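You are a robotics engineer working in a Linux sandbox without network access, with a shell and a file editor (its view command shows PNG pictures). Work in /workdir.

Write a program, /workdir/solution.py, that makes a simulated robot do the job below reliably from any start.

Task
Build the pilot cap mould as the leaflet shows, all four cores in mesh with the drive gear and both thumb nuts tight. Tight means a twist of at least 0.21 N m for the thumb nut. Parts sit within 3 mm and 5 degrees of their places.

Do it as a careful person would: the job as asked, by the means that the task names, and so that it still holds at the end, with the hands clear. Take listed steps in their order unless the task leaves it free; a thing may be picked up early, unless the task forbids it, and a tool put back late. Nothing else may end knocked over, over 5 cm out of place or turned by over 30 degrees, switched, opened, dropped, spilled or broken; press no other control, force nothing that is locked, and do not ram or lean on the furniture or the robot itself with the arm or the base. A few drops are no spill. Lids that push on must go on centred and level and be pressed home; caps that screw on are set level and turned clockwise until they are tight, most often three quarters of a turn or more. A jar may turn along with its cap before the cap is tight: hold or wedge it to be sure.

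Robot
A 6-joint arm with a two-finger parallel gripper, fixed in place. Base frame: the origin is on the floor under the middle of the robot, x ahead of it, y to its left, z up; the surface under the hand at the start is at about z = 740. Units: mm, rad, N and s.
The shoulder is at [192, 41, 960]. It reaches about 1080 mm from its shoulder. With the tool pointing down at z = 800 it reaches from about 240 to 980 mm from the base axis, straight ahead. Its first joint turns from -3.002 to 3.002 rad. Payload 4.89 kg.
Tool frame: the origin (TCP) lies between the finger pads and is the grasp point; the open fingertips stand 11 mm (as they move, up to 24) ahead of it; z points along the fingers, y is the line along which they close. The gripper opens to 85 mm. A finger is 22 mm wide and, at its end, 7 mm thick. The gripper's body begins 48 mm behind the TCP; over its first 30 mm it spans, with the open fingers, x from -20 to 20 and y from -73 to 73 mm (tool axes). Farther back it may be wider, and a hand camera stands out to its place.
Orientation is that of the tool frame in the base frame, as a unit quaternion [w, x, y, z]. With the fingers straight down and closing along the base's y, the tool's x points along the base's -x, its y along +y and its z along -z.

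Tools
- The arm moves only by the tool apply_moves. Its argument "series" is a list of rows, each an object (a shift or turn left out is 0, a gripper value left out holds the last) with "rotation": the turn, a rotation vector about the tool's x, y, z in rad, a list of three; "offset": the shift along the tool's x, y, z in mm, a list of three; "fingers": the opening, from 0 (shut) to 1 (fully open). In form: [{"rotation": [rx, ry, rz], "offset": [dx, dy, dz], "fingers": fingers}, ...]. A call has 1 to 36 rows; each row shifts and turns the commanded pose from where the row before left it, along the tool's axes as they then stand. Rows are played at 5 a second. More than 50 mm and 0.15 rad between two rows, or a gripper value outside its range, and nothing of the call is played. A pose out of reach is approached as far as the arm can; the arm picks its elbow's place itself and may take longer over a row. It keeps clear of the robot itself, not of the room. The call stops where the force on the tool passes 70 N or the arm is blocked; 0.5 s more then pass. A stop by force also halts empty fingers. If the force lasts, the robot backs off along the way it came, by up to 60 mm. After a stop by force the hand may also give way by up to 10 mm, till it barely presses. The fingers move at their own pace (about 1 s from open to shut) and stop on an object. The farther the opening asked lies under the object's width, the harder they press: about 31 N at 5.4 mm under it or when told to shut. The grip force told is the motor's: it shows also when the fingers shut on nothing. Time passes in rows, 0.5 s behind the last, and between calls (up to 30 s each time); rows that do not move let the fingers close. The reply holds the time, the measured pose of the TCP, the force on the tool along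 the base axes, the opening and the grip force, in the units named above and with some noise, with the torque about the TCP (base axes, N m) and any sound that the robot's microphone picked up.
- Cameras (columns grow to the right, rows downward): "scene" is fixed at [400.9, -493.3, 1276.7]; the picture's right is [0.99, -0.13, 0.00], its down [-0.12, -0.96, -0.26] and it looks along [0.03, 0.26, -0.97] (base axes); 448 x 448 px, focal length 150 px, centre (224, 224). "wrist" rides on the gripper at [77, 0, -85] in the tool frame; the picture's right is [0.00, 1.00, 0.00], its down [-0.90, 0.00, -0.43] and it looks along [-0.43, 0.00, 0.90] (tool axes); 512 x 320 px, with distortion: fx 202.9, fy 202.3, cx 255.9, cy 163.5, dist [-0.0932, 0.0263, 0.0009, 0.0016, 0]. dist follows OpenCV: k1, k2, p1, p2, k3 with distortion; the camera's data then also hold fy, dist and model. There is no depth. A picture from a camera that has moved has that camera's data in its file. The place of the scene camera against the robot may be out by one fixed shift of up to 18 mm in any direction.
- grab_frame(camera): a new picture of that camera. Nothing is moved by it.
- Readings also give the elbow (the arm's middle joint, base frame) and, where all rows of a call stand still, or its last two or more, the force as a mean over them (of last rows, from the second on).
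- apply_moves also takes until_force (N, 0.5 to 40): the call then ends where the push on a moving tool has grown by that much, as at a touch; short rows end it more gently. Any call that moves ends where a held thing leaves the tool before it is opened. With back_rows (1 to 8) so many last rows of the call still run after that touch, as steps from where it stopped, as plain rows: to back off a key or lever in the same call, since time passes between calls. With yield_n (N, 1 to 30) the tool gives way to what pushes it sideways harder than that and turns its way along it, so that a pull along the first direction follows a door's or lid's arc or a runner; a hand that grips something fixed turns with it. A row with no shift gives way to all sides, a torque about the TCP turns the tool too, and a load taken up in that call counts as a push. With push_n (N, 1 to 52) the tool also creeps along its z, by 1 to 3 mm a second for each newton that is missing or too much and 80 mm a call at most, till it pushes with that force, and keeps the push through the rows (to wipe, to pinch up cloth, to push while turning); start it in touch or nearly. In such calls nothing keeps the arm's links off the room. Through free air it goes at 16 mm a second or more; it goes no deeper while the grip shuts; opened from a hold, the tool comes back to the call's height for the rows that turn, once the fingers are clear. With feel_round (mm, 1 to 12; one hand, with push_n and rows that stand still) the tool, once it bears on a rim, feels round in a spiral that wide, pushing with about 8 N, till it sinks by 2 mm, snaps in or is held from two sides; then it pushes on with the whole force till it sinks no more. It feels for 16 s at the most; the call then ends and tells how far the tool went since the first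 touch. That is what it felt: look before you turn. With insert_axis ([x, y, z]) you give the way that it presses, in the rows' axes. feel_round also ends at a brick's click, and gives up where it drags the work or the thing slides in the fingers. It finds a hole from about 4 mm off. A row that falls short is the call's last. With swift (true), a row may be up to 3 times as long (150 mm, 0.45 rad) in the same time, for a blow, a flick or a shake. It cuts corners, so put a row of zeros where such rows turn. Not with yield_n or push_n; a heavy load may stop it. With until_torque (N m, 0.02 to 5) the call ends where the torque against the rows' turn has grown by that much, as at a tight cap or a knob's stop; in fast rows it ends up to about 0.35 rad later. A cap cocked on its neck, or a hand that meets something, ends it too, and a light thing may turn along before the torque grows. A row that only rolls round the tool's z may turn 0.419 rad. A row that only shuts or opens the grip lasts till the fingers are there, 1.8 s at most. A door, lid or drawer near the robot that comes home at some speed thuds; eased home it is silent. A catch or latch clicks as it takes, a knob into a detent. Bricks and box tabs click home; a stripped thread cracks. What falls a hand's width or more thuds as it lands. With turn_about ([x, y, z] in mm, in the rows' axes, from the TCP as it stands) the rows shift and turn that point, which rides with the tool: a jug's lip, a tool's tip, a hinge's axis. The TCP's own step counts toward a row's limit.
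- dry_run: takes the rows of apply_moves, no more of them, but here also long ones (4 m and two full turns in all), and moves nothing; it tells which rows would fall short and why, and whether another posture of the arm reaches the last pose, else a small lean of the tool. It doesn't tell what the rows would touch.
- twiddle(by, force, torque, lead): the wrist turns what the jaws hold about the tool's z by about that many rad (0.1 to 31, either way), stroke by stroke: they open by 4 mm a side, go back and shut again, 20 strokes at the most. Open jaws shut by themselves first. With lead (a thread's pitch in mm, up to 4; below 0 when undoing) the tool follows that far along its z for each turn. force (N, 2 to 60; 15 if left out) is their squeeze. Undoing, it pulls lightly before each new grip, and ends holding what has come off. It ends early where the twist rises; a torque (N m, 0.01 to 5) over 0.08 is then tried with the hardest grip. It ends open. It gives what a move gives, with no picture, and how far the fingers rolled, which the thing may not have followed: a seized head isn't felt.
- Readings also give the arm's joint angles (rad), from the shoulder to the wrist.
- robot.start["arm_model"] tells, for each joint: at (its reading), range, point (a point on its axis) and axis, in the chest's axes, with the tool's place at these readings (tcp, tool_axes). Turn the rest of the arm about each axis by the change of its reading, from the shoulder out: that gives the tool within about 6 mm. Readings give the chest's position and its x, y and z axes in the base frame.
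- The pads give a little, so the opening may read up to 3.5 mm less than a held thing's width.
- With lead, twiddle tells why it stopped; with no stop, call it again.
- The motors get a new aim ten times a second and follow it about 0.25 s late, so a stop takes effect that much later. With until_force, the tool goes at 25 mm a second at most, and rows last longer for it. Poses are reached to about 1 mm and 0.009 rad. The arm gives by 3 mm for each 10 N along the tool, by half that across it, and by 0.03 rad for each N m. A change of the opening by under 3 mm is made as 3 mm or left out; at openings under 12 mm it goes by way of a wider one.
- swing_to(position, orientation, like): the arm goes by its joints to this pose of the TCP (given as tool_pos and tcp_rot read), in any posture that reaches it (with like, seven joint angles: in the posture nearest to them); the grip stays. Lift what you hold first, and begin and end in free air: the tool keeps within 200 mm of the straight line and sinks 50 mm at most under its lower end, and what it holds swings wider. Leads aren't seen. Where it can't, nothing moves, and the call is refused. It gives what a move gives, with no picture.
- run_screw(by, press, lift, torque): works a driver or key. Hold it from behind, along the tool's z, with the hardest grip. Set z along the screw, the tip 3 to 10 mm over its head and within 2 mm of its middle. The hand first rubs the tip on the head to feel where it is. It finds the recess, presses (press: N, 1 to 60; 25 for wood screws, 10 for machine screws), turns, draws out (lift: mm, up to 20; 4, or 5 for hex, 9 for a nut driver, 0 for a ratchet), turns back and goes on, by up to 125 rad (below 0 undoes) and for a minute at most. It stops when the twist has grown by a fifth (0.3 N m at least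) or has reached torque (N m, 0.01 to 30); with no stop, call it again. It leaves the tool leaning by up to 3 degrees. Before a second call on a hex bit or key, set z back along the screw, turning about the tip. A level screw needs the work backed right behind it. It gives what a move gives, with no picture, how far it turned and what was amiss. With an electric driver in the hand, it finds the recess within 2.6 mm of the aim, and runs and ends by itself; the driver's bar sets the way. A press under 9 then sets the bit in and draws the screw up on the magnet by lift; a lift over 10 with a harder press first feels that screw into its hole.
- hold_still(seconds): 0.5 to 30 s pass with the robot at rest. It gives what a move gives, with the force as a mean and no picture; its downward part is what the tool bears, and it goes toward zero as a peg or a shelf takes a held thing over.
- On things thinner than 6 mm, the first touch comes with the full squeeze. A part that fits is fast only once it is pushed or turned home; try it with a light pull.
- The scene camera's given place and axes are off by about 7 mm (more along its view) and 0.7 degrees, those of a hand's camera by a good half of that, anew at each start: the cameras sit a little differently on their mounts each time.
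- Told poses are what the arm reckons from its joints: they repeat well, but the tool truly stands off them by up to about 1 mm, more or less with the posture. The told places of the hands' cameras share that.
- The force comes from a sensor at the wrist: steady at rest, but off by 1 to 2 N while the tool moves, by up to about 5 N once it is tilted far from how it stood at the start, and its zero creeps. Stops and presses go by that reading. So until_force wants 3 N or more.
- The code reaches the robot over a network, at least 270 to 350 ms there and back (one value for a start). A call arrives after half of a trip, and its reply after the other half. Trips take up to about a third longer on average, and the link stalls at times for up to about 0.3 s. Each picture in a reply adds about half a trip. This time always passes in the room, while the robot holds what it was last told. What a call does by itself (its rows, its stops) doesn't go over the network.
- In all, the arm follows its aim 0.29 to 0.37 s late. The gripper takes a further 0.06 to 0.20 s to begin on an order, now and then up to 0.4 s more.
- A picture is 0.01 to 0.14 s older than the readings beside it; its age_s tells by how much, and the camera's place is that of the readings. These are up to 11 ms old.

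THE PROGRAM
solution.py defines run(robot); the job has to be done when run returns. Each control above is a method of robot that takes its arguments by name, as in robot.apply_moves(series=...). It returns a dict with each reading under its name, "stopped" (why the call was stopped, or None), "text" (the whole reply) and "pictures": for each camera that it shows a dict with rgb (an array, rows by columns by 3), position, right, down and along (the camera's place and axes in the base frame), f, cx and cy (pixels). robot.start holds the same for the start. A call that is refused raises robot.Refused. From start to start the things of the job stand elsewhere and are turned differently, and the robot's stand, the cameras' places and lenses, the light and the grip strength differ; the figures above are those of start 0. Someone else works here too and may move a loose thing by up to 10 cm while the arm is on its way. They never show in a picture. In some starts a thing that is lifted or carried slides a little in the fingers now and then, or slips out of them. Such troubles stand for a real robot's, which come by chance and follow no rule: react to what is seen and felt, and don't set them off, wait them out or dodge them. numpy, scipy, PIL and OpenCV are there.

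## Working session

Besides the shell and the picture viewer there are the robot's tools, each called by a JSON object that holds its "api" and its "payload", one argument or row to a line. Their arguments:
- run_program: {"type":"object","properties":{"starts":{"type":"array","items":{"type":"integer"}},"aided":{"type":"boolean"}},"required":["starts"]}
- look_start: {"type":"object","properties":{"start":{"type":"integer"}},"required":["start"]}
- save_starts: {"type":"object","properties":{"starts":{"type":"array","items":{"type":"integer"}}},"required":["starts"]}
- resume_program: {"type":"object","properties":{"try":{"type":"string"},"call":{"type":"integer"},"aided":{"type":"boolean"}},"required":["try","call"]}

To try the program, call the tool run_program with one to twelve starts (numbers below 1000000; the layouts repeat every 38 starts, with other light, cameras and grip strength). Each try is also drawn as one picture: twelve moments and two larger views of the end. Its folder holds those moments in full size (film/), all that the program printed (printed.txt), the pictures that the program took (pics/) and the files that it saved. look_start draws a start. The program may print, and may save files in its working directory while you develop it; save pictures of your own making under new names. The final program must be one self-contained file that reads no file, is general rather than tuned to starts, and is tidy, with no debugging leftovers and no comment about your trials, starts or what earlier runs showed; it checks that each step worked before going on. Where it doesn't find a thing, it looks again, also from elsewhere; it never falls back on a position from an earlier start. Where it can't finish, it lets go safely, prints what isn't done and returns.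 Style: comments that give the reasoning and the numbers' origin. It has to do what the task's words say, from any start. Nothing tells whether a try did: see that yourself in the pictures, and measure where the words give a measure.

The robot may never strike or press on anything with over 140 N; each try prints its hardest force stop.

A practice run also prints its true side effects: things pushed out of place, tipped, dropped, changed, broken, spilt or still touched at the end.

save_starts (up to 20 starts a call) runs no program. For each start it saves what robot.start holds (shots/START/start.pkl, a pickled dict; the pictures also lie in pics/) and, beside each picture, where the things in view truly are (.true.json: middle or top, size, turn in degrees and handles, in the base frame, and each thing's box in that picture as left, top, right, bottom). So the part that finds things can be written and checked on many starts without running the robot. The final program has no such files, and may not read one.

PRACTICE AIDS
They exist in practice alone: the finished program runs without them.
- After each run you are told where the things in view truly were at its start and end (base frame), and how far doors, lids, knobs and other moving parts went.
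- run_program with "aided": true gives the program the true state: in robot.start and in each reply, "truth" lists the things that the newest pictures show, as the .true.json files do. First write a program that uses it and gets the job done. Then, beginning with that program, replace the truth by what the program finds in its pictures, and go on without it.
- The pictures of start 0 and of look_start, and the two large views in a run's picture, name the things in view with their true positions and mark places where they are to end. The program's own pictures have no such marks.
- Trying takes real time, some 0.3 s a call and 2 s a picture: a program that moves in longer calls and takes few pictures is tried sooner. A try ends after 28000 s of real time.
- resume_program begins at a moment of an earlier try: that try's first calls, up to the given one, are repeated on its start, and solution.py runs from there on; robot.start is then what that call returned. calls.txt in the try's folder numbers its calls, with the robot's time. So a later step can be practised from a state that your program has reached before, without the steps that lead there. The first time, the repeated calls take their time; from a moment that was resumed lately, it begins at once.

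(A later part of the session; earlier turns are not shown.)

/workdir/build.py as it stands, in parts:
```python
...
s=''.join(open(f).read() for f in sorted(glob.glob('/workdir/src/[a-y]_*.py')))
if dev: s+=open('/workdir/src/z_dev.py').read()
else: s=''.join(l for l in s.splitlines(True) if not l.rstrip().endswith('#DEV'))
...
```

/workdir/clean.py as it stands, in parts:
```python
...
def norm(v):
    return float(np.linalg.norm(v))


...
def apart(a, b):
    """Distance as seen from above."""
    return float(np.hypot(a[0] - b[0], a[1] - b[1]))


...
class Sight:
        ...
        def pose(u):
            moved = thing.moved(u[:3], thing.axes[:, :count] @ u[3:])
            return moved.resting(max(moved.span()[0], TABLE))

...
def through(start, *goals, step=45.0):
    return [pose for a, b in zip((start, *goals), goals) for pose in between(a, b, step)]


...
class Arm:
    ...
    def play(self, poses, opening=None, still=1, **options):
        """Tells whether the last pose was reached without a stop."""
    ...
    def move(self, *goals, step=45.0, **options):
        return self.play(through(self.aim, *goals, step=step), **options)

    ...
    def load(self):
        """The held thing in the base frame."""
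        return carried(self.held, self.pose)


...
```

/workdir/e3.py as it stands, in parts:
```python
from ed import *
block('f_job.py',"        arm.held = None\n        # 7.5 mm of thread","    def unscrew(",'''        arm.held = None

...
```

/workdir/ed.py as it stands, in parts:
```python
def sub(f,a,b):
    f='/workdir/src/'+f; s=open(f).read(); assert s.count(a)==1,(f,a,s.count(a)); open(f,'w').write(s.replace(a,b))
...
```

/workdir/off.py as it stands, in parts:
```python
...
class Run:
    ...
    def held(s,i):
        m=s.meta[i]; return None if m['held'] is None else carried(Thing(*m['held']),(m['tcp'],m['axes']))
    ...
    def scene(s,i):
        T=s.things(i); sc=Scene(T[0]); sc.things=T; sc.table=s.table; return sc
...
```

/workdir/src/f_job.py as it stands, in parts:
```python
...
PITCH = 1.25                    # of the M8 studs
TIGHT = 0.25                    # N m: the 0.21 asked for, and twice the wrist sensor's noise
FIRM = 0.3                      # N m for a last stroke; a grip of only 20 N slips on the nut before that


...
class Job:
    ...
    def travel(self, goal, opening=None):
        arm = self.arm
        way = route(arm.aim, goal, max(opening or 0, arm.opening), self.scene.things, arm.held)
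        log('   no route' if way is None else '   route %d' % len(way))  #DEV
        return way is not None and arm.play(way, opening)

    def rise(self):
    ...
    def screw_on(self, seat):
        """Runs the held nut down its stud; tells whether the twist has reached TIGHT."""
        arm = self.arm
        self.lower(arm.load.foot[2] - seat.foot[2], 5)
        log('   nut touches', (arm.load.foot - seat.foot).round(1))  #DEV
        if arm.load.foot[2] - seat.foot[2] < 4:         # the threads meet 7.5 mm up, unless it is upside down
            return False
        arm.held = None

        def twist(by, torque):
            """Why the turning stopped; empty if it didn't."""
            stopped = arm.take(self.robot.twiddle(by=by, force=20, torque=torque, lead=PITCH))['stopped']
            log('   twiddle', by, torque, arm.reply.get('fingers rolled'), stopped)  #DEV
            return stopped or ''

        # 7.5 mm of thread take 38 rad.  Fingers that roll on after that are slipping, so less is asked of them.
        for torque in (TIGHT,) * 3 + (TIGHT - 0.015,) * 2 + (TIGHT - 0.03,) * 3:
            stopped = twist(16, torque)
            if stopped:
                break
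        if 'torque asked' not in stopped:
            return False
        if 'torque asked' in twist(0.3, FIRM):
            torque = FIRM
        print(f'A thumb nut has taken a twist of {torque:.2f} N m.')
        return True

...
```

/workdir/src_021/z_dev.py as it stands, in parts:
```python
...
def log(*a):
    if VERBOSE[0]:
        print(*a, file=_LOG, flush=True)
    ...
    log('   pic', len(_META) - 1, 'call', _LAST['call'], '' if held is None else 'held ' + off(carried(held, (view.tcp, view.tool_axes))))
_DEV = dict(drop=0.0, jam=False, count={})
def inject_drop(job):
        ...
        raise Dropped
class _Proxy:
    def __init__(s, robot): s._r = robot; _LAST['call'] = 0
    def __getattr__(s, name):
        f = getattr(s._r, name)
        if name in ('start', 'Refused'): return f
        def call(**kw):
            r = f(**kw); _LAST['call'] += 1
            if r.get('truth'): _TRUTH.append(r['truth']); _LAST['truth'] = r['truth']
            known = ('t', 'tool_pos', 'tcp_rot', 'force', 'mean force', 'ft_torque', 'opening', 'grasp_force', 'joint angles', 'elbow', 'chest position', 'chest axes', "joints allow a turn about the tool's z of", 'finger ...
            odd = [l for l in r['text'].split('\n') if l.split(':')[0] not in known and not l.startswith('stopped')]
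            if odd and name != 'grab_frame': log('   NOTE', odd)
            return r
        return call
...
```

{"api": "run_program", "payload": {
  "starts": [112,113,87,76,77,78,79,82,88,89,100,102],
  "aided": true
}}

```text
start 112: the program ran to its end; ended at 1529 s after 500 calls; force stops 0; side effects: none; picture: runs/022_start112/film.png
truly, at the start (base frame, mm): bronze bush middle [460.0, 91.0, 754.0], turned -109.0 degrees; geared core middle [424.0, 181.0, 780.0], turned -146.0 degrees; bronze bush middle [823.0, -70.0, 754.0], turned 69.0 degrees; geared core middle [578.0, 273.0, 780.0], turned 11.0 degrees; bronze bush middle [588.0, 76.0, 754.0], turned 20.0 degrees; geared core middle [550.0, -78.0, 788.0], turned -126.0 degrees; bronze bush middle [425.0, -53.0, 754.0], turned 125.0 degrees; geared core middle [593.0, 173.0, 780.0], turned 155.0 degrees; drive gear middle [584.0, -548.0, 753.0], turned -24.0 degrees; guide pillar middle [685.0, -15.0, 796.0], turned -88.0 degrees; black spacer middle [757.0, -256.0, 759.0], turned -123.0 degrees; guide pillar middle [749.0, -13.0, 796.0], turned -88.0 degrees; black spacer middle [467.0, -350.0, 759.0], turned 3.0 degrees; stripper plate middle [826.0, -575.0, 776.0], turned 60.0 degrees; thumb nut middle [483.0, -496.0, 748.0], turned 45.0 degrees; thumb nut middle [550.0, -410.0, 748.0], turned 26.0 degrees
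truly, at the end (base frame, mm): geared core middle [584.0, -169.0, 793.0], turned 160.0 degrees; geared core middle [585.0, -230.0, 793.0], turned -6.0 degrees; geared core middle [646.0, -169.0, 793.0], turned -31.0 degrees; geared core middle [646.0, -230.0, 793.0], turned 141.0 degrees; guide pillar middle [663.0, -118.0, 798.0], turned -28.0 degrees; guide pillar middle [567.0, -282.0, 798.0], turned -48.0 degrees; stripper plate middle [615.0, -200.0, 824.0], turned -90.0 degrees; thumb nut middle [615.0, -282.0, 823.0], turned 29.0 degrees; thumb nut middle [615.0, -118.0, 823.0], turned 14.0 degrees; plate rest middle [765.0, -528.0, 749.0], turned -78.0 degrees; core holder middle [714.0, 46.0, 754.0], turned -88.0 degrees; leaflet middle [967.0, -220.0, 873.0], turned -89.0 degrees
A thumb nut has taken a twist of 0.30 N m.
A thumb nut has taken a twist of 0.30 N m.
The mould is built and both thumb nuts are tight.

start 113: the program ran to its end; ended at 1563 s after 494 calls; force stops 0; side effects: none; picture: runs/022_start113/film.png
truly, at the start (base frame, mm): bronze bush middle [617.0, -205.0, 754.0], turned -129.0 degrees; geared core middle [586.0, 96.0, 780.0], turned -52.0 degrees; bronze bush middle [402.0, -165.0, 754.0], turned 179.0 degrees; geared core middle [708.0, -232.0, 780.0], turned -42.0 degrees; bronze bush middle [448.0, -256.0, 754.0], turned 39.0 degrees; geared core middle [678.0, 82.0, 780.0], turned -158.0 degrees; bronze bush middle [816.0, 34.0, 754.0], turned -151.0 degrees; geared core middle [705.0, -309.0, 780.0], turned 96.0 degrees; drive gear middle [440.0, -539.0, 753.0], turned 53.0 degrees; guide pillar middle [633.0, -125.0, 796.0], turned -90.0 degrees; black spacer middle [678.0, -477.0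, 759.0], turned -116.0 degrees; guide pillar middle [697.0, -125.0, 796.0], turned -90.0 degrees; black spacer middle [393.0, -343.0, 759.0], turned 121.0 degrees; stripper plate middle [559.0, -754.0, 775.0], turned 165.0 degrees; thumb nut middle [635.0, -588.0, 748.0], turned 99.0 degrees
truly, at the end (base frame, mm): geared core middle [535.0, -380.0, 793.0], turned -65.0 degrees; geared core middle [596.0, -380.0, 793.0], turned 160.0 degrees; geared core middle [535.0, -320.0, 793.0], turned -178.0 degrees; geared core middle [595.0, -319.0, 793.0], turned 122.0 degrees; guide pillar middle [613.0, -268.0, 798.0], turned -120.0 degrees; black spacer middle [565.0, -268.0, 787.0], turned -26.0 degrees; guide pillar middle [517.0, -432.0, 798.0], turned -140.0 degrees; stripper plate middle [565.0, -350.0, 824.0], turned -90.0 degrees; thumb nut middle [565.0, -432.0, 823.0], turned -68.0 degrees; thumb nut middle [565.0, -268.0, 823.0], turned 88.0 degrees; plate rest middle [720.0, -703.0, 749.0], turned -97.0 degrees; leaflet middle [910.0, -276.0, 873.0], turned -82.0 degrees; core holder middle [665.0, -65.0, 754.0], turned -90.0 degrees
A core has slipped out of the fingers.
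A thumb nut has taken a twist of 0.25 N m.
A thumb nut has taken a twist of 0.30 N m.
The mould is built and both thumb nuts are tight.

start 87: the program ran to its end; ended at 1572 s after 511 calls; force stops 0; side effects: none; picture: runs/022_start87/film.png
truly, at the start (base frame, mm): bronze bush middle [419.0, -115.0, 754.0], turned 68.0 degrees; geared core middle [609.0, 113.0, 780.0], turned 37.0 degrees; bronze bush middle [458.0, -211.0, 754.0], turned -144.0 degrees; geared core middle [718.0, 251.0, 780.0], turned 116.0 degrees; bronze bush middle [710.0, -183.0, 754.0], turned 118.0 degrees; geared core middle [561.0, 19.0, 780.0], turned -98.0 degrees; bronze bush middle [362.0, -21.0, 754.0], turned -21.0 degrees; geared core middle [840.0, 80.0, 780.0], turned -70.0 degrees; drive gear middle [415.0, -297.0, 753.0], turned 126.0 degrees; guide pillar middle [702.0, 26.0, 796.0], turned -82.0 degrees; black spacer middle [798.0, -182.0, 759.0], turned 79.0 degrees; guide pillar middle [765.0, 35.0, 796.0], turned -82.0 degrees; black spacer middle [677.0, -410.0, 759.0], turned 70.0 degrees; stripper plate middle [670.0, -610.0, 774.0], turned -65.0 degrees; thumb nut middle [798.0, -428.0, 748.0], turned -137.0 degrees; thumb nut middle [784.0, -275.0, 748.0], turned 80.0 degrees
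truly, at the end (base frame, mm): geared core middle [645.0, -230.0, 793.0], turned 37.0 degrees; geared core middle [584.0, -230.0, 793.0], turned 96.0 degrees; geared core middle [645.0, -169.0, 793.0], turned -102.0 degrees; geared core middle [585.0, -170.0, 793.0], turned -70.0 degrees; guide pillar middle [663.0, -118.0, 798.0], turned -102.0 degrees; guide pillar middle [567.0, -282.0, 798.0], turned 158.0 degrees; stripper plate middle [615.0, -200.0, 824.0], turned 90.0 degrees; thumb nut middle [615.0, -282.0, 823.0], turned 64.0 degrees; thumb nut middle [615.0, -118.0, 823.0], turned 123.0 degrees; plate rest middle [678.0, -525.0, 749.0], turned -97.0 degrees; leaflet middle [965.0, -256.0, 873.0], turned -96.0 degrees; core holder middle [725.0, 90.0, 754.0], turned -82.0 degrees
A spacer has slipped out of the fingers.
A thumb nut has taken a twist of 0.25 N m.
A thumb nut has taken a twist of 0.25 N m.
The mould is built and both thumb nuts are tight.

start 76: the program ran to its end; ended at 1519 s after 501 calls; force stops 0; side effects: none; picture: runs/022_start76/film.png
truly, at the start (base frame, mm): bronze bush middle [689.0, 202.0, 754.0], turned -39.0 degrees; geared core middle [809.0, -7.0, 780.0], turned 149.0 degrees; bronze bush middle [476.0, -216.0, 754.0], turned -159.0 degrees; geared core middle [764.0, 223.0, 780.0], turned -12.0 degrees; bronze bush middle [504.0, -65.0, 754.0], turned -49.0 degrees; geared core middle [730.0, -184.0, 780.0], turned -95.0 degrees; geared core middle [504.0, 89.0, 780.0], turned -109.0 degrees; drive gear middle [498.0, -575.0, 753.0], turned 107.0 degrees; guide pillar middle [622.0, -18.0, 796.0], turned -92.0 degrees; black spacer middle [506.0, -335.0, 759.0], turned -159.0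 degrees; guide pillar middle [686.0, -20.0, 796.0], turned -92.0 degrees; black spacer middle [733.0, -447.0, 759.0], turned 152.0 degrees; stripper plate middle [733.0, -659.0, 775.0], turned -171.0 degrees; thumb nut middle [486.0, -390.0, 748.0], turned 104.0 degrees; thumb nut middle [507.0, -285.0, 748.0], turned 67.0 degrees
truly, at the end (base frame, mm): geared core middle [645.0, -280.0, 793.0], turned 37.0 degrees; geared core middle [584.0, -280.0, 793.0], turned -31.0 degrees; geared core middle [645.0, -220.0, 793.0], turned -51.0 degrees; geared core middle [585.0, -219.0, 793.0], turned -119.0 degrees; guide pillar middle [663.0, -168.0, 798.0], turned -122.0 degrees; guide pillar middle [567.0, -332.0, 798.0], turned -147.0 degrees; stripper plate middle [615.0, -250.0, 824.0], turned 90.0 degrees; thumb nut middle [615.0, -332.0, 823.0], turned 159.0 degrees; thumb nut middle [615.0, -168.0, 823.0], turned 21.0 degrees; leaflet middle [917.0, -288.0, 873.0], turned -76.0 degrees; plate rest middle [694.0, -627.0, 749.0], turned -79.0 degrees; core holder middle [657.0, 41.0, 754.0], turned -92.0 degrees
A core has slipped out of the fingers.
A thumb nut has taken a twist of 0.30 N m.
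A thumb nut has taken a twist of 0.30 N m.
The mould is built and both thumb nuts are tight.

start 77: the program ran to its end; ended at 1501 s after 484 calls; force stops 0; side effects: none; picture: runs/022_start77/film.png
truly, at the start (base frame, mm): bronze bush middle [744.0, -220.0, 754.0], turned 25.0 degrees; geared core middle [569.0, -69.0, 780.0], turned -101.0 degrees; bronze bush middle [537.0, 155.0, 754.0], turned 158.0 degrees; geared core middle [501.0, 3.0, 780.0], turned -169.0 degrees; bronze bush middle [533.0, -135.0, 754.0], turned 9.0 degrees; geared core middle [514.0, 68.0, 780.0], turned -8.0 degrees; bronze bush middle [430.0, 121.0, 754.0], turned 78.0 degrees; geared core middle [817.0, 191.0, 780.0], turned -121.0 degrees; drive gear middle [450.0, -222.0, 753.0], turned -107.0 degrees; guide pillar middle [662.0, -2.0, 796.0], turned -97.0 degrees; black spacer middle [540.0, -662.0, 759.0], turned 164.0 degrees; guide pillar middle [725.0, -10.0, 796.0], turned -97.0 degrees; black spacer middle [491.0, -307.0, 759.0], turned -176.0 degrees; stripper plate middle [706.0, -473.0, 776.0], turned -100.0 degrees; thumb nut middle [523.0, -244.0, 748.0], turned -33.0 degrees; thumb nut middle [452.0, -506.0, 748.0], turned -75.0 degrees
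truly, at the end (base frame, mm): geared core middle [645.0, -219.0, 793.0], turned -96.0 degrees; geared core middle [645.0, -280.0, 793.0], turned -163.0 degrees; geared core middle [584.0, -219.0, 793.0], turned -11.0 degrees; geared core middle [584.0, -280.0, 793.0], turned -131.0 degrees; guide pillar middle [663.0, -168.0, 798.0], turned -127.0 degrees; guide pillar middle [567.0, -332.0, 798.0], turned -149.0 degrees; black spacer middle [615.0, -167.0, 787.0], turned 113.0 degrees; stripper plate middle [615.0, -250.0, 824.0], turned 90.0 degrees; thumb nut middle [615.0, -168.0, 823.0], turned -104.0 degrees; thumb nut middle [615.0, -332.0, 823.0], turned -89.0 degrees; plate rest middle [729.0, -577.0, 749.0], turned -89.0 degrees; leaflet middle [966.0, -149.0, 873.0], turned -77.0 degrees; core holder middle [701.0, 54.0, 754.0], turned -97.0 degrees
A thumb nut has taken a twist of 0.30 N m.
A thumb nut has taken a twist of 0.30 N m.
The mould is built and both thumb nuts are tight.

start 78: the program ran to its end; ended at 1524 s after 496 calls; force stops 0; side effects: none; picture: runs/022_start78/film.png
truly, at the start (base frame, mm): bronze bush middle [451.0, 13.0, 754.0], turned 25.0 degrees; geared core middle [757.0, -166.0, 780.0], turned 81.0 degrees; bronze bush middle [398.0, -86.0, 754.0], turned 36.0 degrees; geared core middle [537.0, 157.0, 780.0], turned 115.0 degrees; bronze bush middle [547.0, 65.0, 754.0], turned -66.0 degrees; geared core middle [727.0, 126.0, 783.0], turned 98.0 degrees; bronze bush middle [452.0, -205.0, 754.0], turned 6.0 degrees; geared core middle [693.0, -149.0, 780.0], turned 81.0 degrees; drive gear middle [357.0, -648.0, 753.0], turned -111.0 degrees; guide pillar middle [636.0, -6.0, 796.0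], turned -84.0 degrees; black spacer middle [412.0, -322.0, 759.0], turned -35.0 degrees; guide pillar middle [699.0, 1.0, 796.0], turned -84.0 degrees; black spacer middle [399.0, -457.0, 759.0], turned 25.0 degrees; stripper plate middle [678.0, -655.0, 771.0], turned 65.0 degrees; thumb nut middle [715.0, -403.0, 748.0], turned -103.0 degrees; thumb nut middle [497.0, -544.0, 748.0], turned -37.0 degrees
truly, at the end (base frame, mm): geared core middle [595.0, -280.0, 793.0], turned 98.0 degrees; geared core middle [535.0, -219.0, 793.0], turned 95.0 degrees; geared core middle [535.0, -280.0, 793.0], turned 114.0 degrees; geared core middle [595.0, -219.0, 793.0], turned 89.0 degrees; guide pillar middle [613.0, -168.0, 798.0], turned -34.0 degrees; guide pillar middle [517.0, -332.0, 798.0], turned -134.0 degrees; stripper plate middle [565.0, -250.0, 824.0], turned 90.0 degrees; thumb nut middle [565.0, -168.0, 823.0], turned -51.0 degrees; thumb nut middle [565.0, -332.0, 823.0], turned -66.0 degrees; plate rest middle [756.0, -569.0, 749.0], turned -109.0 degrees; leaflet middle [927.0, -196.0, 873.0], turned -95.0 degrees; core holder middle [661.0, 57.0, 754.0], turned -84.0 degrees
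A thumb nut has taken a twist of 0.30 N m.
A thumb nut has taken a twist of 0.30 N m.
The mould is built and both thumb nuts are tight.

start 79: the program ran to its end; ended at 1504 s after 476 calls; force stops 0; side effects: none; picture: runs/022_start79/film.png
truly, at the start (base frame, mm): bronze bush middle [689.0, 98.0, 754.0], turned 169.0 degrees; geared core middle [773.0, -331.0, 780.0], turned 83.0 degrees; bronze bush middle [553.0, -96.0, 754.0], turned 134.0 degrees; geared core middle [520.0, -172.0, 780.0], turned -163.0 degrees; bronze bush middle [904.0, -72.0, 754.0], turned 134.0 degrees; geared core middle [466.0, -71.0, 780.0], turned -89.0 degrees; bronze bush middle [703.0, -259.0, 754.0], turned -149.0 degrees; geared core middle [829.0, -77.0, 780.0], turned -140.0 degrees; drive gear middle [685.0, -342.0, 753.0], turned -18.0 degrees; guide pillar middle [624.0, -96.0, 796.0], turned -88.0 degrees; black spacer middle [513.0, -618.0, 759.0], turned -5.0 degrees; guide pillar middle [688.0, -94.0, 796.0], turned -88.0 degrees; black spacer middle [755.0, -529.0, 759.0], turned -118.0 degrees; stripper plate middle [698.0, -715.0, 775.0], turned 51.0 degrees; thumb nut middle [727.0, -422.0, 748.0], turned -38.0 degrees; thumb nut middle [511.0, -777.0, 748.0], turned -38.0 degrees
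truly, at the end (base frame, mm): geared core middle [595.0, -380.0, 793.0], turned -177.0 degrees; geared core middle [595.0, -319.0, 793.0], turned -137.0 degrees; geared core middle [535.0, -320.0, 793.0], turned -128.0 degrees; geared core middle [535.0, -381.0, 793.0], turned -140.0 degrees; guide pillar middle [613.0, -268.0, 798.0], turned -118.0 degrees; guide pillar middle [517.0, -432.0, 798.0], turned -138.0 degrees; black spacer middle [565.0, -268.0, 787.0], turned 13.0 degrees; stripper plate middle [565.0, -350.0, 824.0], turned -90.0 degrees; thumb nut middle [565.0, -268.0, 823.0], turned -74.0 degrees; thumb nut middle [565.0, -432.0, 823.0], turned -65.0 degrees; plate rest middle [629.0, -653.0, 749.0], turned -77.0 degrees; leaflet middle [928.0, -362.0, 873.0], turned -94.0 degrees; core holder middle [653.0, -35.0, 754.0], turned -88.0 degrees
A thumb nut has taken a twist of 0.30 N m.
A thumb nut has taken a twist of 0.30 N m.
The mould is built and both thumb nuts are tight.

start 82: the program ran to its end; ended at 1644 s after 557 calls; force stops 0; side effects: none; picture: runs/022_start82/film.png
truly, at the start (base frame, mm): bronze bush middle [825.0, 36.0, 754.0], turned -91.0 degrees; geared core middle [571.0, 107.0, 780.0], turned -25.0 degrees; bronze bush middle [484.0, 190.0, 754.0], turned 106.0 degrees; geared core middle [643.0, -98.0, 780.0], turned 109.0 degrees; bronze bush middle [848.0, 91.0, 754.0], turned 73.0 degrees; geared core middle [536.0, -55.0, 780.0], turned -120.0 degrees; bronze bush middle [799.0, -229.0, 754.0], turned -8.0 degrees; geared core middle [380.0, 11.0, 780.0], turned -27.0 degrees; drive gear middle [483.0, -203.0, 753.0], turned -51.0 degrees; guide pillar middle [691.0, -20.0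, 796.0], turned -89.0 degrees; black spacer middle [788.0, -377.0, 759.0], turned -22.0 degrees; guide pillar middle [755.0, -19.0, 796.0], turned -89.0 degrees; black spacer middle [522.0, -425.0, 759.0], turned 71.0 degrees; stripper plate middle [740.0, -701.0, 771.0], turned 73.0 degrees; thumb nut middle [463.0, -310.0, 748.0], turned 12.0 degrees; thumb nut middle [697.0, -427.0, 748.0], turned -26.0 degrees
truly, at the end (base frame, mm): geared core middle [585.0, -280.0, 793.0], turned -131.0 degrees; geared core middle [645.0, -219.0, 793.0], turned 126.0 degrees; geared core middle [645.0, -280.0, 793.0], turned -117.0 degrees; geared core middle [584.0, -219.0, 793.0], turned 159.0 degrees; guide pillar middle [663.0, -167.0, 798.0], turned -119.0 degrees; guide pillar middle [567.0, -332.0, 798.0], turned -136.0 degrees; stripper plate middle [615.0, -249.0, 824.0], turned -90.0 degrees; thumb nut middle [615.0, -168.0, 823.0], turned -5.0 degrees; thumb nut middle [615.0, -332.0, 823.0], turned 19.0 degrees; plate rest middle [729.0, -583.0, 749.0], turned -70.0 degrees; leaflet middle [974.0, -250.0, 873.0], turned -91.0 degrees; core holder middle [722.0, 41.0, 754.0], turned -89.0 degrees
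A core has slipped out of the fingers.
A thumb nut has taken a twist of 0.30 N m.
A thumb nut has taken a twist of 0.30 N m.
The mould is built and both thumb nuts are tight.

start 88: the program ran to its end; ended at 1481 s after 477 calls; force stops 0; side effects: none; picture: runs/022_start88/film.png
truly, at the start (base frame, mm): bronze bush middle [510.0, -67.0, 754.0], turned -9.0 degrees; geared core middle [604.0, -43.0, 780.0], turned 117.0 degrees; bronze bush middle [835.0, -51.0, 754.0], turned 88.0 degrees; geared core middle [426.0, -46.0, 780.0], turned 163.0 degrees; bronze bush middle [814.0, -169.0, 754.0], turned -177.0 degrees; geared core middle [544.0, 74.0, 780.0], turned -89.0 degrees; bronze bush middle [868.0, 23.0, 754.0], turned -122.0 degrees; geared core middle [789.0, 174.0, 780.0], turned -14.0 degrees; drive gear middle [470.0, -278.0, 753.0], turned 66.0 degrees; guide pillar middle [683.0, -25.0, 796.0], turned -90.0 degrees; black spacer middle [413.0, -462.0, 759.0], turned 58.0 degrees; guide pillar middle [747.0, -25.0, 796.0], turned -90.0 degrees; black spacer middle [555.0, -539.0, 759.0], turned -169.0 degrees; stripper plate middle [701.0, -504.0, 776.0], turned -72.0 degrees; thumb nut middle [485.0, -411.0, 748.0], turned 135.0 degrees; thumb nut middle [755.0, -237.0, 748.0], turned -40.0 degrees
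truly, at the end (base frame, mm): geared core middle [645.0, -219.0, 793.0], turned 116.0 degrees; geared core middle [645.0, -281.0, 793.0], turned 175.0 degrees; geared core middle [584.0, -220.0, 793.0], turned -102.0 degrees; geared core middle [585.0, -280.0, 793.0], turned -98.0 degrees; guide pillar middle [663.0, -168.0, 798.0], turned -120.0 degrees; guide pillar middle [567.0, -332.0, 798.0], turned -140.0 degrees; stripper plate middle [615.0, -250.0, 824.0], turned 90.0 degrees; thumb nut middle [615.0, -332.0, 823.0], turned 105.0 degrees; thumb nut middle [615.0, -168.0, 823.0], turned -79.0 degrees; plate rest middle [701.0, -504.0, 749.0], turned -72.0 degrees; leaflet middle [981.0, -309.0, 873.0], turned -86.0 degrees; core holder middle [715.0, 35.0, 754.0], turned -90.0 degrees
A thumb nut has taken a twist of 0.30 N m.
A thumb nut has taken a twist of 0.30 N m.
The mould is built and both thumb nuts are tight.

start 89: the program ran to its end; ended at 1587 s after 498 calls; force stops 0; side effects: none; picture: runs/022_start89/film.png
truly, at the start (base frame, mm): bronze bush middle [643.0, 235.0, 754.0], turned -27.0 degrees; geared core middle [638.0, 24.0, 780.0], turned -110.0 degrees; bronze bush middle [956.0, 74.0, 754.0], turned -27.0 degrees; geared core middle [612.0, -115.0, 780.0], turned -110.0 degrees; bronze bush middle [573.0, 169.0, 754.0], turned 158.0 degrees; geared core middle [742.0, 67.0, 780.0], turned -84.0 degrees; bronze bush middle [913.0, 0.0, 754.0], turned 13.0 degrees; geared core middle [798.0, 305.0, 780.0], turned 40.0 degrees; drive gear middle [891.0, -149.0, 753.0], turned 121.0 degrees; guide pillar middle [800.0, 87.0, 796.0], turned -94.0 degrees; black spacer middle [952.0, -277.0, 759.0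], turned -174.0 degrees; guide pillar middle [863.0, 82.0, 796.0], turned -94.0 degrees; black spacer middle [800.0, -410.0, 759.0], turned -13.0 degrees; stripper plate middle [607.0, -455.0, 766.0], turned 139.0 degrees; thumb nut middle [888.0, -285.0, 748.0], turned 86.0 degrees; thumb nut middle [625.0, -369.0, 749.0], turned -98.0 degrees
truly, at the end (base frame, mm): geared core middle [796.0, -180.0, 793.0], turned -4.0 degrees; geared core middle [795.0, -120.0, 793.0], turned 138.0 degrees; geared core middle [735.0, -120.0, 793.0], turned 15.0 degrees; geared core middle [734.0, -180.0, 793.0], turned 27.0 degrees; guide pillar middle [813.0, -68.0, 798.0], turned -124.0 degrees; guide pillar middle [717.0, -232.0, 798.0], turned -54.0 degrees; black spacer middle [765.0, -68.0, 787.0], turned 117.0 degrees; stripper plate middle [765.0, -150.0, 824.0], turned 90.0 degrees; thumb nut middle [765.0, -68.0, 823.0], turned 59.0 degrees; thumb nut middle [765.0, -232.0, 823.0], turned -125.0 degrees; plate rest middle [905.0, -450.0, 749.0], turned -90.0 degrees; leaflet middle [1101.0, -169.0, 873.0], turned -87.0 degrees; core holder middle [836.0, 144.0, 754.0], turned -94.0 degrees
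A thumb nut has taken a twist of 0.30 N m.
A thumb nut has taken a twist of 0.30 N m.
The mould is built and both thumb nuts are tight.

start 100: the program ran to its end; ended at 1630 s after 501 calls; force stops 0; side effects: none; picture: runs/022_start100/film.png
truly, at the start (base frame, mm): bronze bush middle [492.0, -36.0, 754.0], turned 52.0 degrees; geared core middle [868.0, 28.0, 780.0], turned -121.0 degrees; bronze bush middle [781.0, -128.0, 754.0], turned 133.0 degrees; geared core middle [643.0, 57.0, 780.0], turned 9.0 degrees; bronze bush middle [776.0, -437.0, 754.0], turned -113.0 degrees; geared core middle [767.0, -270.0, 780.0], turned 26.0 degrees; bronze bush middle [481.0, -360.0, 754.0], turned 60.0 degrees; geared core middle [586.0, -275.0, 788.0], turned 0.0 degrees; drive gear middle [499.0, -611.0, 753.0], turned -124.0 degrees; guide pillar middle [598.0, -182.0, 796.0], turned -87.0 degrees; black spacer middle [372.0, -684.0, 759.0], turned 163.0 degrees; guide pillar middle [662.0, -178.0, 796.0], turned -87.0 degrees; black spacer middle [837.0, -573.0, 759.0], turned 157.0 degrees; stripper plate middle [652.0, -767.0, 771.0], turned 74.0 degrees; core holder middle [626.0, -120.0, 754.0], turned -87.0 degrees
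truly, at the end (base frame, mm): geared core middle [585.0, -430.0, 793.0], turned -124.0 degrees; geared core middle [585.0, -369.0, 793.0], turned -5.0 degrees; geared core middle [645.0, -430.0, 793.0], turned -133.0 degrees; geared core middle [645.0, -369.0, 793.0], turned -142.0 degrees; guide pillar middle [663.0, -318.0, 798.0], turned -27.0 degrees; black spacer middle [615.0, -318.0, 787.0], turned 122.0 degrees; guide pillar middle [567.0, -482.0, 798.0], turned -36.0 degrees; stripper plate middle [615.0, -399.0, 824.0], turned 90.0 degrees; thumb nut middle [615.0, -482.0, 823.0], turned 19.0 degrees; thumb nut middle [615.0, -318.0, 823.0], turned 145.0 degrees; plate rest middle [752.0, -695.0, 749.0], turned -88.0 degrees; core holder middle [626.0, -120.0, 754.0], turned -87.0 degrees; leaflet middle [966.0, -319.0, 873.0], turned -97.0 degrees
A thumb nut has taken a twist of 0.23 N m.
A thumb nut has taken a twist of 0.30 N m.
The mould is built and both thumb nuts are tight.

start 102: the program ran to its end; ended at 1762 s after 586 calls; force stops 0; side effects: none; picture: runs/022_start102/film.png
truly, at the start (base frame, mm): bronze bush middle [555.0, 43.0, 754.0], turned 144.0 degrees; geared core middle [783.0, -2.0, 780.0], turned -45.0 degrees; bronze bush middle [704.0, -223.0, 754.0], turned 175.0 degrees; geared core middle [591.0, -184.0, 788.0], turned -133.0 degrees; bronze bush middle [428.0, 52.0, 754.0], turned -169.0 degrees; geared core middle [693.0, 156.0, 780.0], turned -41.0 degrees; bronze bush middle [700.0, -351.0, 754.0], turned 165.0 degrees; geared core middle [465.0, -87.0, 780.0], turned -113.0 degrees; drive gear middle [429.0, -319.0, 753.0], turned -36.0 degrees; guide pillar middle [633.0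, -75.0, 796.0], turned -90.0 degrees; black spacer middle [479.0, -738.0, 759.0], turned 63.0 degrees; guide pillar middle [697.0, -75.0, 796.0], turned -90.0 degrees; black spacer middle [501.0, -504.0, 759.0], turned -28.0 degrees; stripper plate middle [659.0, -599.0, 776.0], turned -175.0 degrees; thumb nut middle [439.0, -410.0, 748.0], turned -45.0 degrees; thumb nut middle [443.0, -629.0, 748.0], turned 26.0 degrees
truly, at the end (base frame, mm): geared core middle [535.0, -330.0, 793.0], turned 75.0 degrees; geared core middle [595.0, -269.0, 793.0], turned -24.0 degrees; geared core middle [535.0, -270.0, 793.0], turned -44.0 degrees; geared core middle [595.0, -330.0, 793.0], turned -143.0 degrees; guide pillar middle [613.0, -218.0, 798.0], turned -110.0 degrees; guide pillar middle [517.0, -382.0, 798.0], turned -50.0 degrees; stripper plate middle [565.0, -300.0, 824.0], turned -90.0 degrees; thumb nut middle [565.0, -218.0, 823.0], turned -80.0 degrees; thumb nut middle [565.0, -382.0, 823.0], turned 4.0 degrees; leaflet middle [900.0, -278.0, 873.0], turned -76.0 degrees; plate rest middle [711.0, -646.0, 749.0], turned -94.0 degrees; core holder middle [665.0, -15.0, 754.0], turned -90.0 degrees
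A core has slipped out of the fingers.
A core has slipped out of the fingers.
A thumb nut has taken a twist of 0.30 N m.
A thumb nut has taken a twist of 0.30 N m.
The mould is built and both thumb nuts are tight.
```

```bash
cd /workdir; grep -B1 "twiddle\|nut touches" runs/022_start100/log.txt | grep -v "^--" | cut -c1-150; for r in runs/019_* runs/02[02]_*; do echo -n "${r#runs/} "; grep "^   at" $r/log.txt | awk '{for(i=1;i<=NF;i++) if($i=="w") print $(i+2)}' | sort -n | tail -20 | head -1 | tr '\n' ' '; grep "twiddle\|firm" $r/log.txt | grep -c None; done | sort -k2 -n | head -14; python3 brief.py $(cd runs; ls -d 022_*) | sed 's/P[a-z][a-z]~*✓ //g'
```

```text
   at 1168.5 [614.6, -317.0, 850.0] -40.5 F [0.3, -0.7, 0.3] Tz 0.04 w 28.1 19.9 stopped in row 11: the force on the tool changed by as much as was as
   nut touches [ 0.3 -0.4  7.1]
   at 1232.4 [615.2, -317.3, 848.6] -57.0 F [0.76, -0.47, -0.41] Tz 0.03 w 42.2 0.1 
   twiddle 16 0.25 16.005 None
   at 1296.8 [615.4, -317.4, 846.6] -74.0 F [0.95, -0.64, -0.26] Tz 0.03 w 42.2 0.1 
   twiddle 16 0.25 16.005 None
   at 1369.0 [615.3, -316.9, 846.5] -78.1 F [0.65, -1.35, -0.52] Tz 0.03 w 42.2 0.0 
   twiddle 16 0.25 9.023 None
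   at 1381.6 [615.0, -316.9, 846.5] -81.6 F [0.38, -1.2, -0.29] Tz 0.02 w 41.6 0.0 the twist at the wrist rose to the torque asked for
   twiddle 16 0.235 0.017 the twist at the wrist rose to the torque asked for
   at 1388.2 [615.1, -316.9, 846.5] -98.8 F [0.58, -1.36, 0.0] Tz 0.03 w 41.2 0.1 
   twiddle 0.3 0.3 0.297 None
   at 1436.6 [614.5, -480.7, 849.9] -49.8 F [1.0, -1.7, 0.4] Tz 0.04 w 28.1 19.6 stopped in row 10: the force on the tool changed by as much as was as
   nut touches [ 0.3 -0.3  7.5]
   at 1500.1 [615.1, -481.3, 848.3] -66.6 F [0.92, -1.16, -0.11] Tz 0.05 w 41.9 0.0 
   twiddle 16 0.25 16.005 None
   at 1564.2 [615.2, -481.4, 844.5] -83.7 F [0.65, -1.23, -0.53] Tz 0.03 w 42.2 0.1 
   twiddle 16 0.25 16.005 None
   at 1602.0 [615.8, -481.5, 843.0] -25.2 F [0.51, -1.37, -0.27] Tz 0.03 w 41.6 0.1 the twist at the wrist rose to the torque asked for
   twiddle 16 0.25 6.056 the twist at the wrist rose to the torque asked for
   at 1614.5 [615.7, -481.5, 843.0] -27.4 F [0.48, -1.02, -0.26] Tz 0.02 w 41.6 0.1 the twist at the wrist rose to the torque asked for
   twiddle 0.3 0.3 0.0 the twist at the wrist rose to the torque asked for
020_start47 20.1 6
022_start100 20.1 6
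022_start87 20.1 6
020_start42 21.1 6
019_start64 21.2 7
022_start113 22.1 5
019_start50 22.2 6
020_start57 23.2 5
022_start76 23.2 4
022_start89 25.1 4
019_start74 25.2 5
022_start82 28.1 4
020_start52 29.2 4
022_start79 29.2 4
022_start100 Psp/11 put Ppl/11✓ cpu 109
022_start102 Pco DROPPED:core Pco/52 put Pco DROPPED:core Pco/86 put Pco/74 put cpu 139
022_start112 Pbu i Ppl/11✓ cpu 105
022_start113 Pco DROPPED:core cpu 125
022_start76 Pco DROPPED:core cpu 116
022_start77 cpu 101
022_start78 Ppl/11✓ cpu 84
022_start79 Ppl/20✓ cpu 112
022_start82 Pbu i Pco DROPPED:core Pco/11 put Pco/74 put Ppl/20✓ cpu 127
022_start87 Pbu/11 put Psp DROPPED:spacer cpu 124
022_start88 cpu 88
022_start89 Psp/11 put cpu 121
```

```bash
cd /workdir; cat > e4.py <<'E'
from ed import *
sub('f_job.py',"""TIGHT = 0.25                    # N m: the 0.21 asked for, and twice the wrist sensor's noise
FIRM = 0.3                      # N m for a last stroke; a grip of only 20 N slips on the nut before that
""","""# N m for each run of 16 rad; 7.5 mm of thread take 38 rad.  The first ones ask for the task's 0.21 plus twice
# the wrist sensor's noise.  Fingers that roll on after those are slipping, so the margin is then given up.
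TWISTS = (0.25, 0.25, 0.25, 0.235, 0.235, 0.22, 0.22, 0.21)
FIRM = 0.3                      # N m for a last stroke; a grip of only 20 N slips on the nut before that
""")
sub('f_job.py',"""        # 7.5 mm of thread take 38 rad.  Fingers that roll on after that are slipping, so less is asked of them.
        for torque in (TIGHT,) * 3 + (TIGHT - 0.015,) * 2 + (TIGHT - 0.03,) * 3:
""","""        for torque in TWISTS:
""")
sub('f_job.py',"tells whether the twist has reached TIGHT.","tells whether it is tight.")
sub('f_job.py',"{torque:.2f} N m","{torque} N m")
sub('f_job.py',"""        log('   no route' if way is None else '   route %d' % len(way))  #DEV
""","""        log('   no route' if way is None else '   route %d' % len(way))  #DEV
        inject_carry(self, way)  #DEV
""")
sub('z_dev.py',"class _Proxy:","""def inject_carry(job, way):
    arm = job.arm
    if way is None or arm.held is None or not _DEV['carry'] or _sys._getframe(2).f_code.co_name != 'bring_over': return
    kind = arm.held.kind; rng = np.random.default_rng(int(abs(arm.pose[0][0]) * 1000 + arm.reply['t'] * 10))
    if _DEV['count'].get(kind, 0) < 1 and sum(_DEV['count'].values()) < 3 and rng.random() < _DEV['carry'] * {'bush': .3, 'gear': 1, 'core': .5, 'pillar': 1, 'spacer': 1, 'plate': 1, 'nut': 1.5}[kind]:
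        _DEV['count'][kind] = 1
        fine = through(arm.aim, *way, step=10); near = [i for i, p in enumerate(fine) if apart(p[0], way[-1][0]) < 130]
        stop = fine[rng.choice(near)]; n = min(range(len(way)), key=lambda i: norm(way[i][0] - stop[0]))
        arm.play(way[:n]); arm.move(stop)
        log('INJECT', kind, ((arm.load.middle - job.scene.mould.foot) @ job.scene.mould.axes).round()); arm.play([], opening=arm.width + 8, still=2); arm.reply['stopped'] = 'dev'
        raise Dropped
class _Proxy:""")
sub('z_dev.py',"_DEV = dict(drop=0.0,","_DEV = dict(carry=0.2, drop=0.0,")
E
python3 e4.py; python3 build.py clean clean.py; python3 lint.py clean.py; python3 build.py dev
```

```text
unused def run 1864
```

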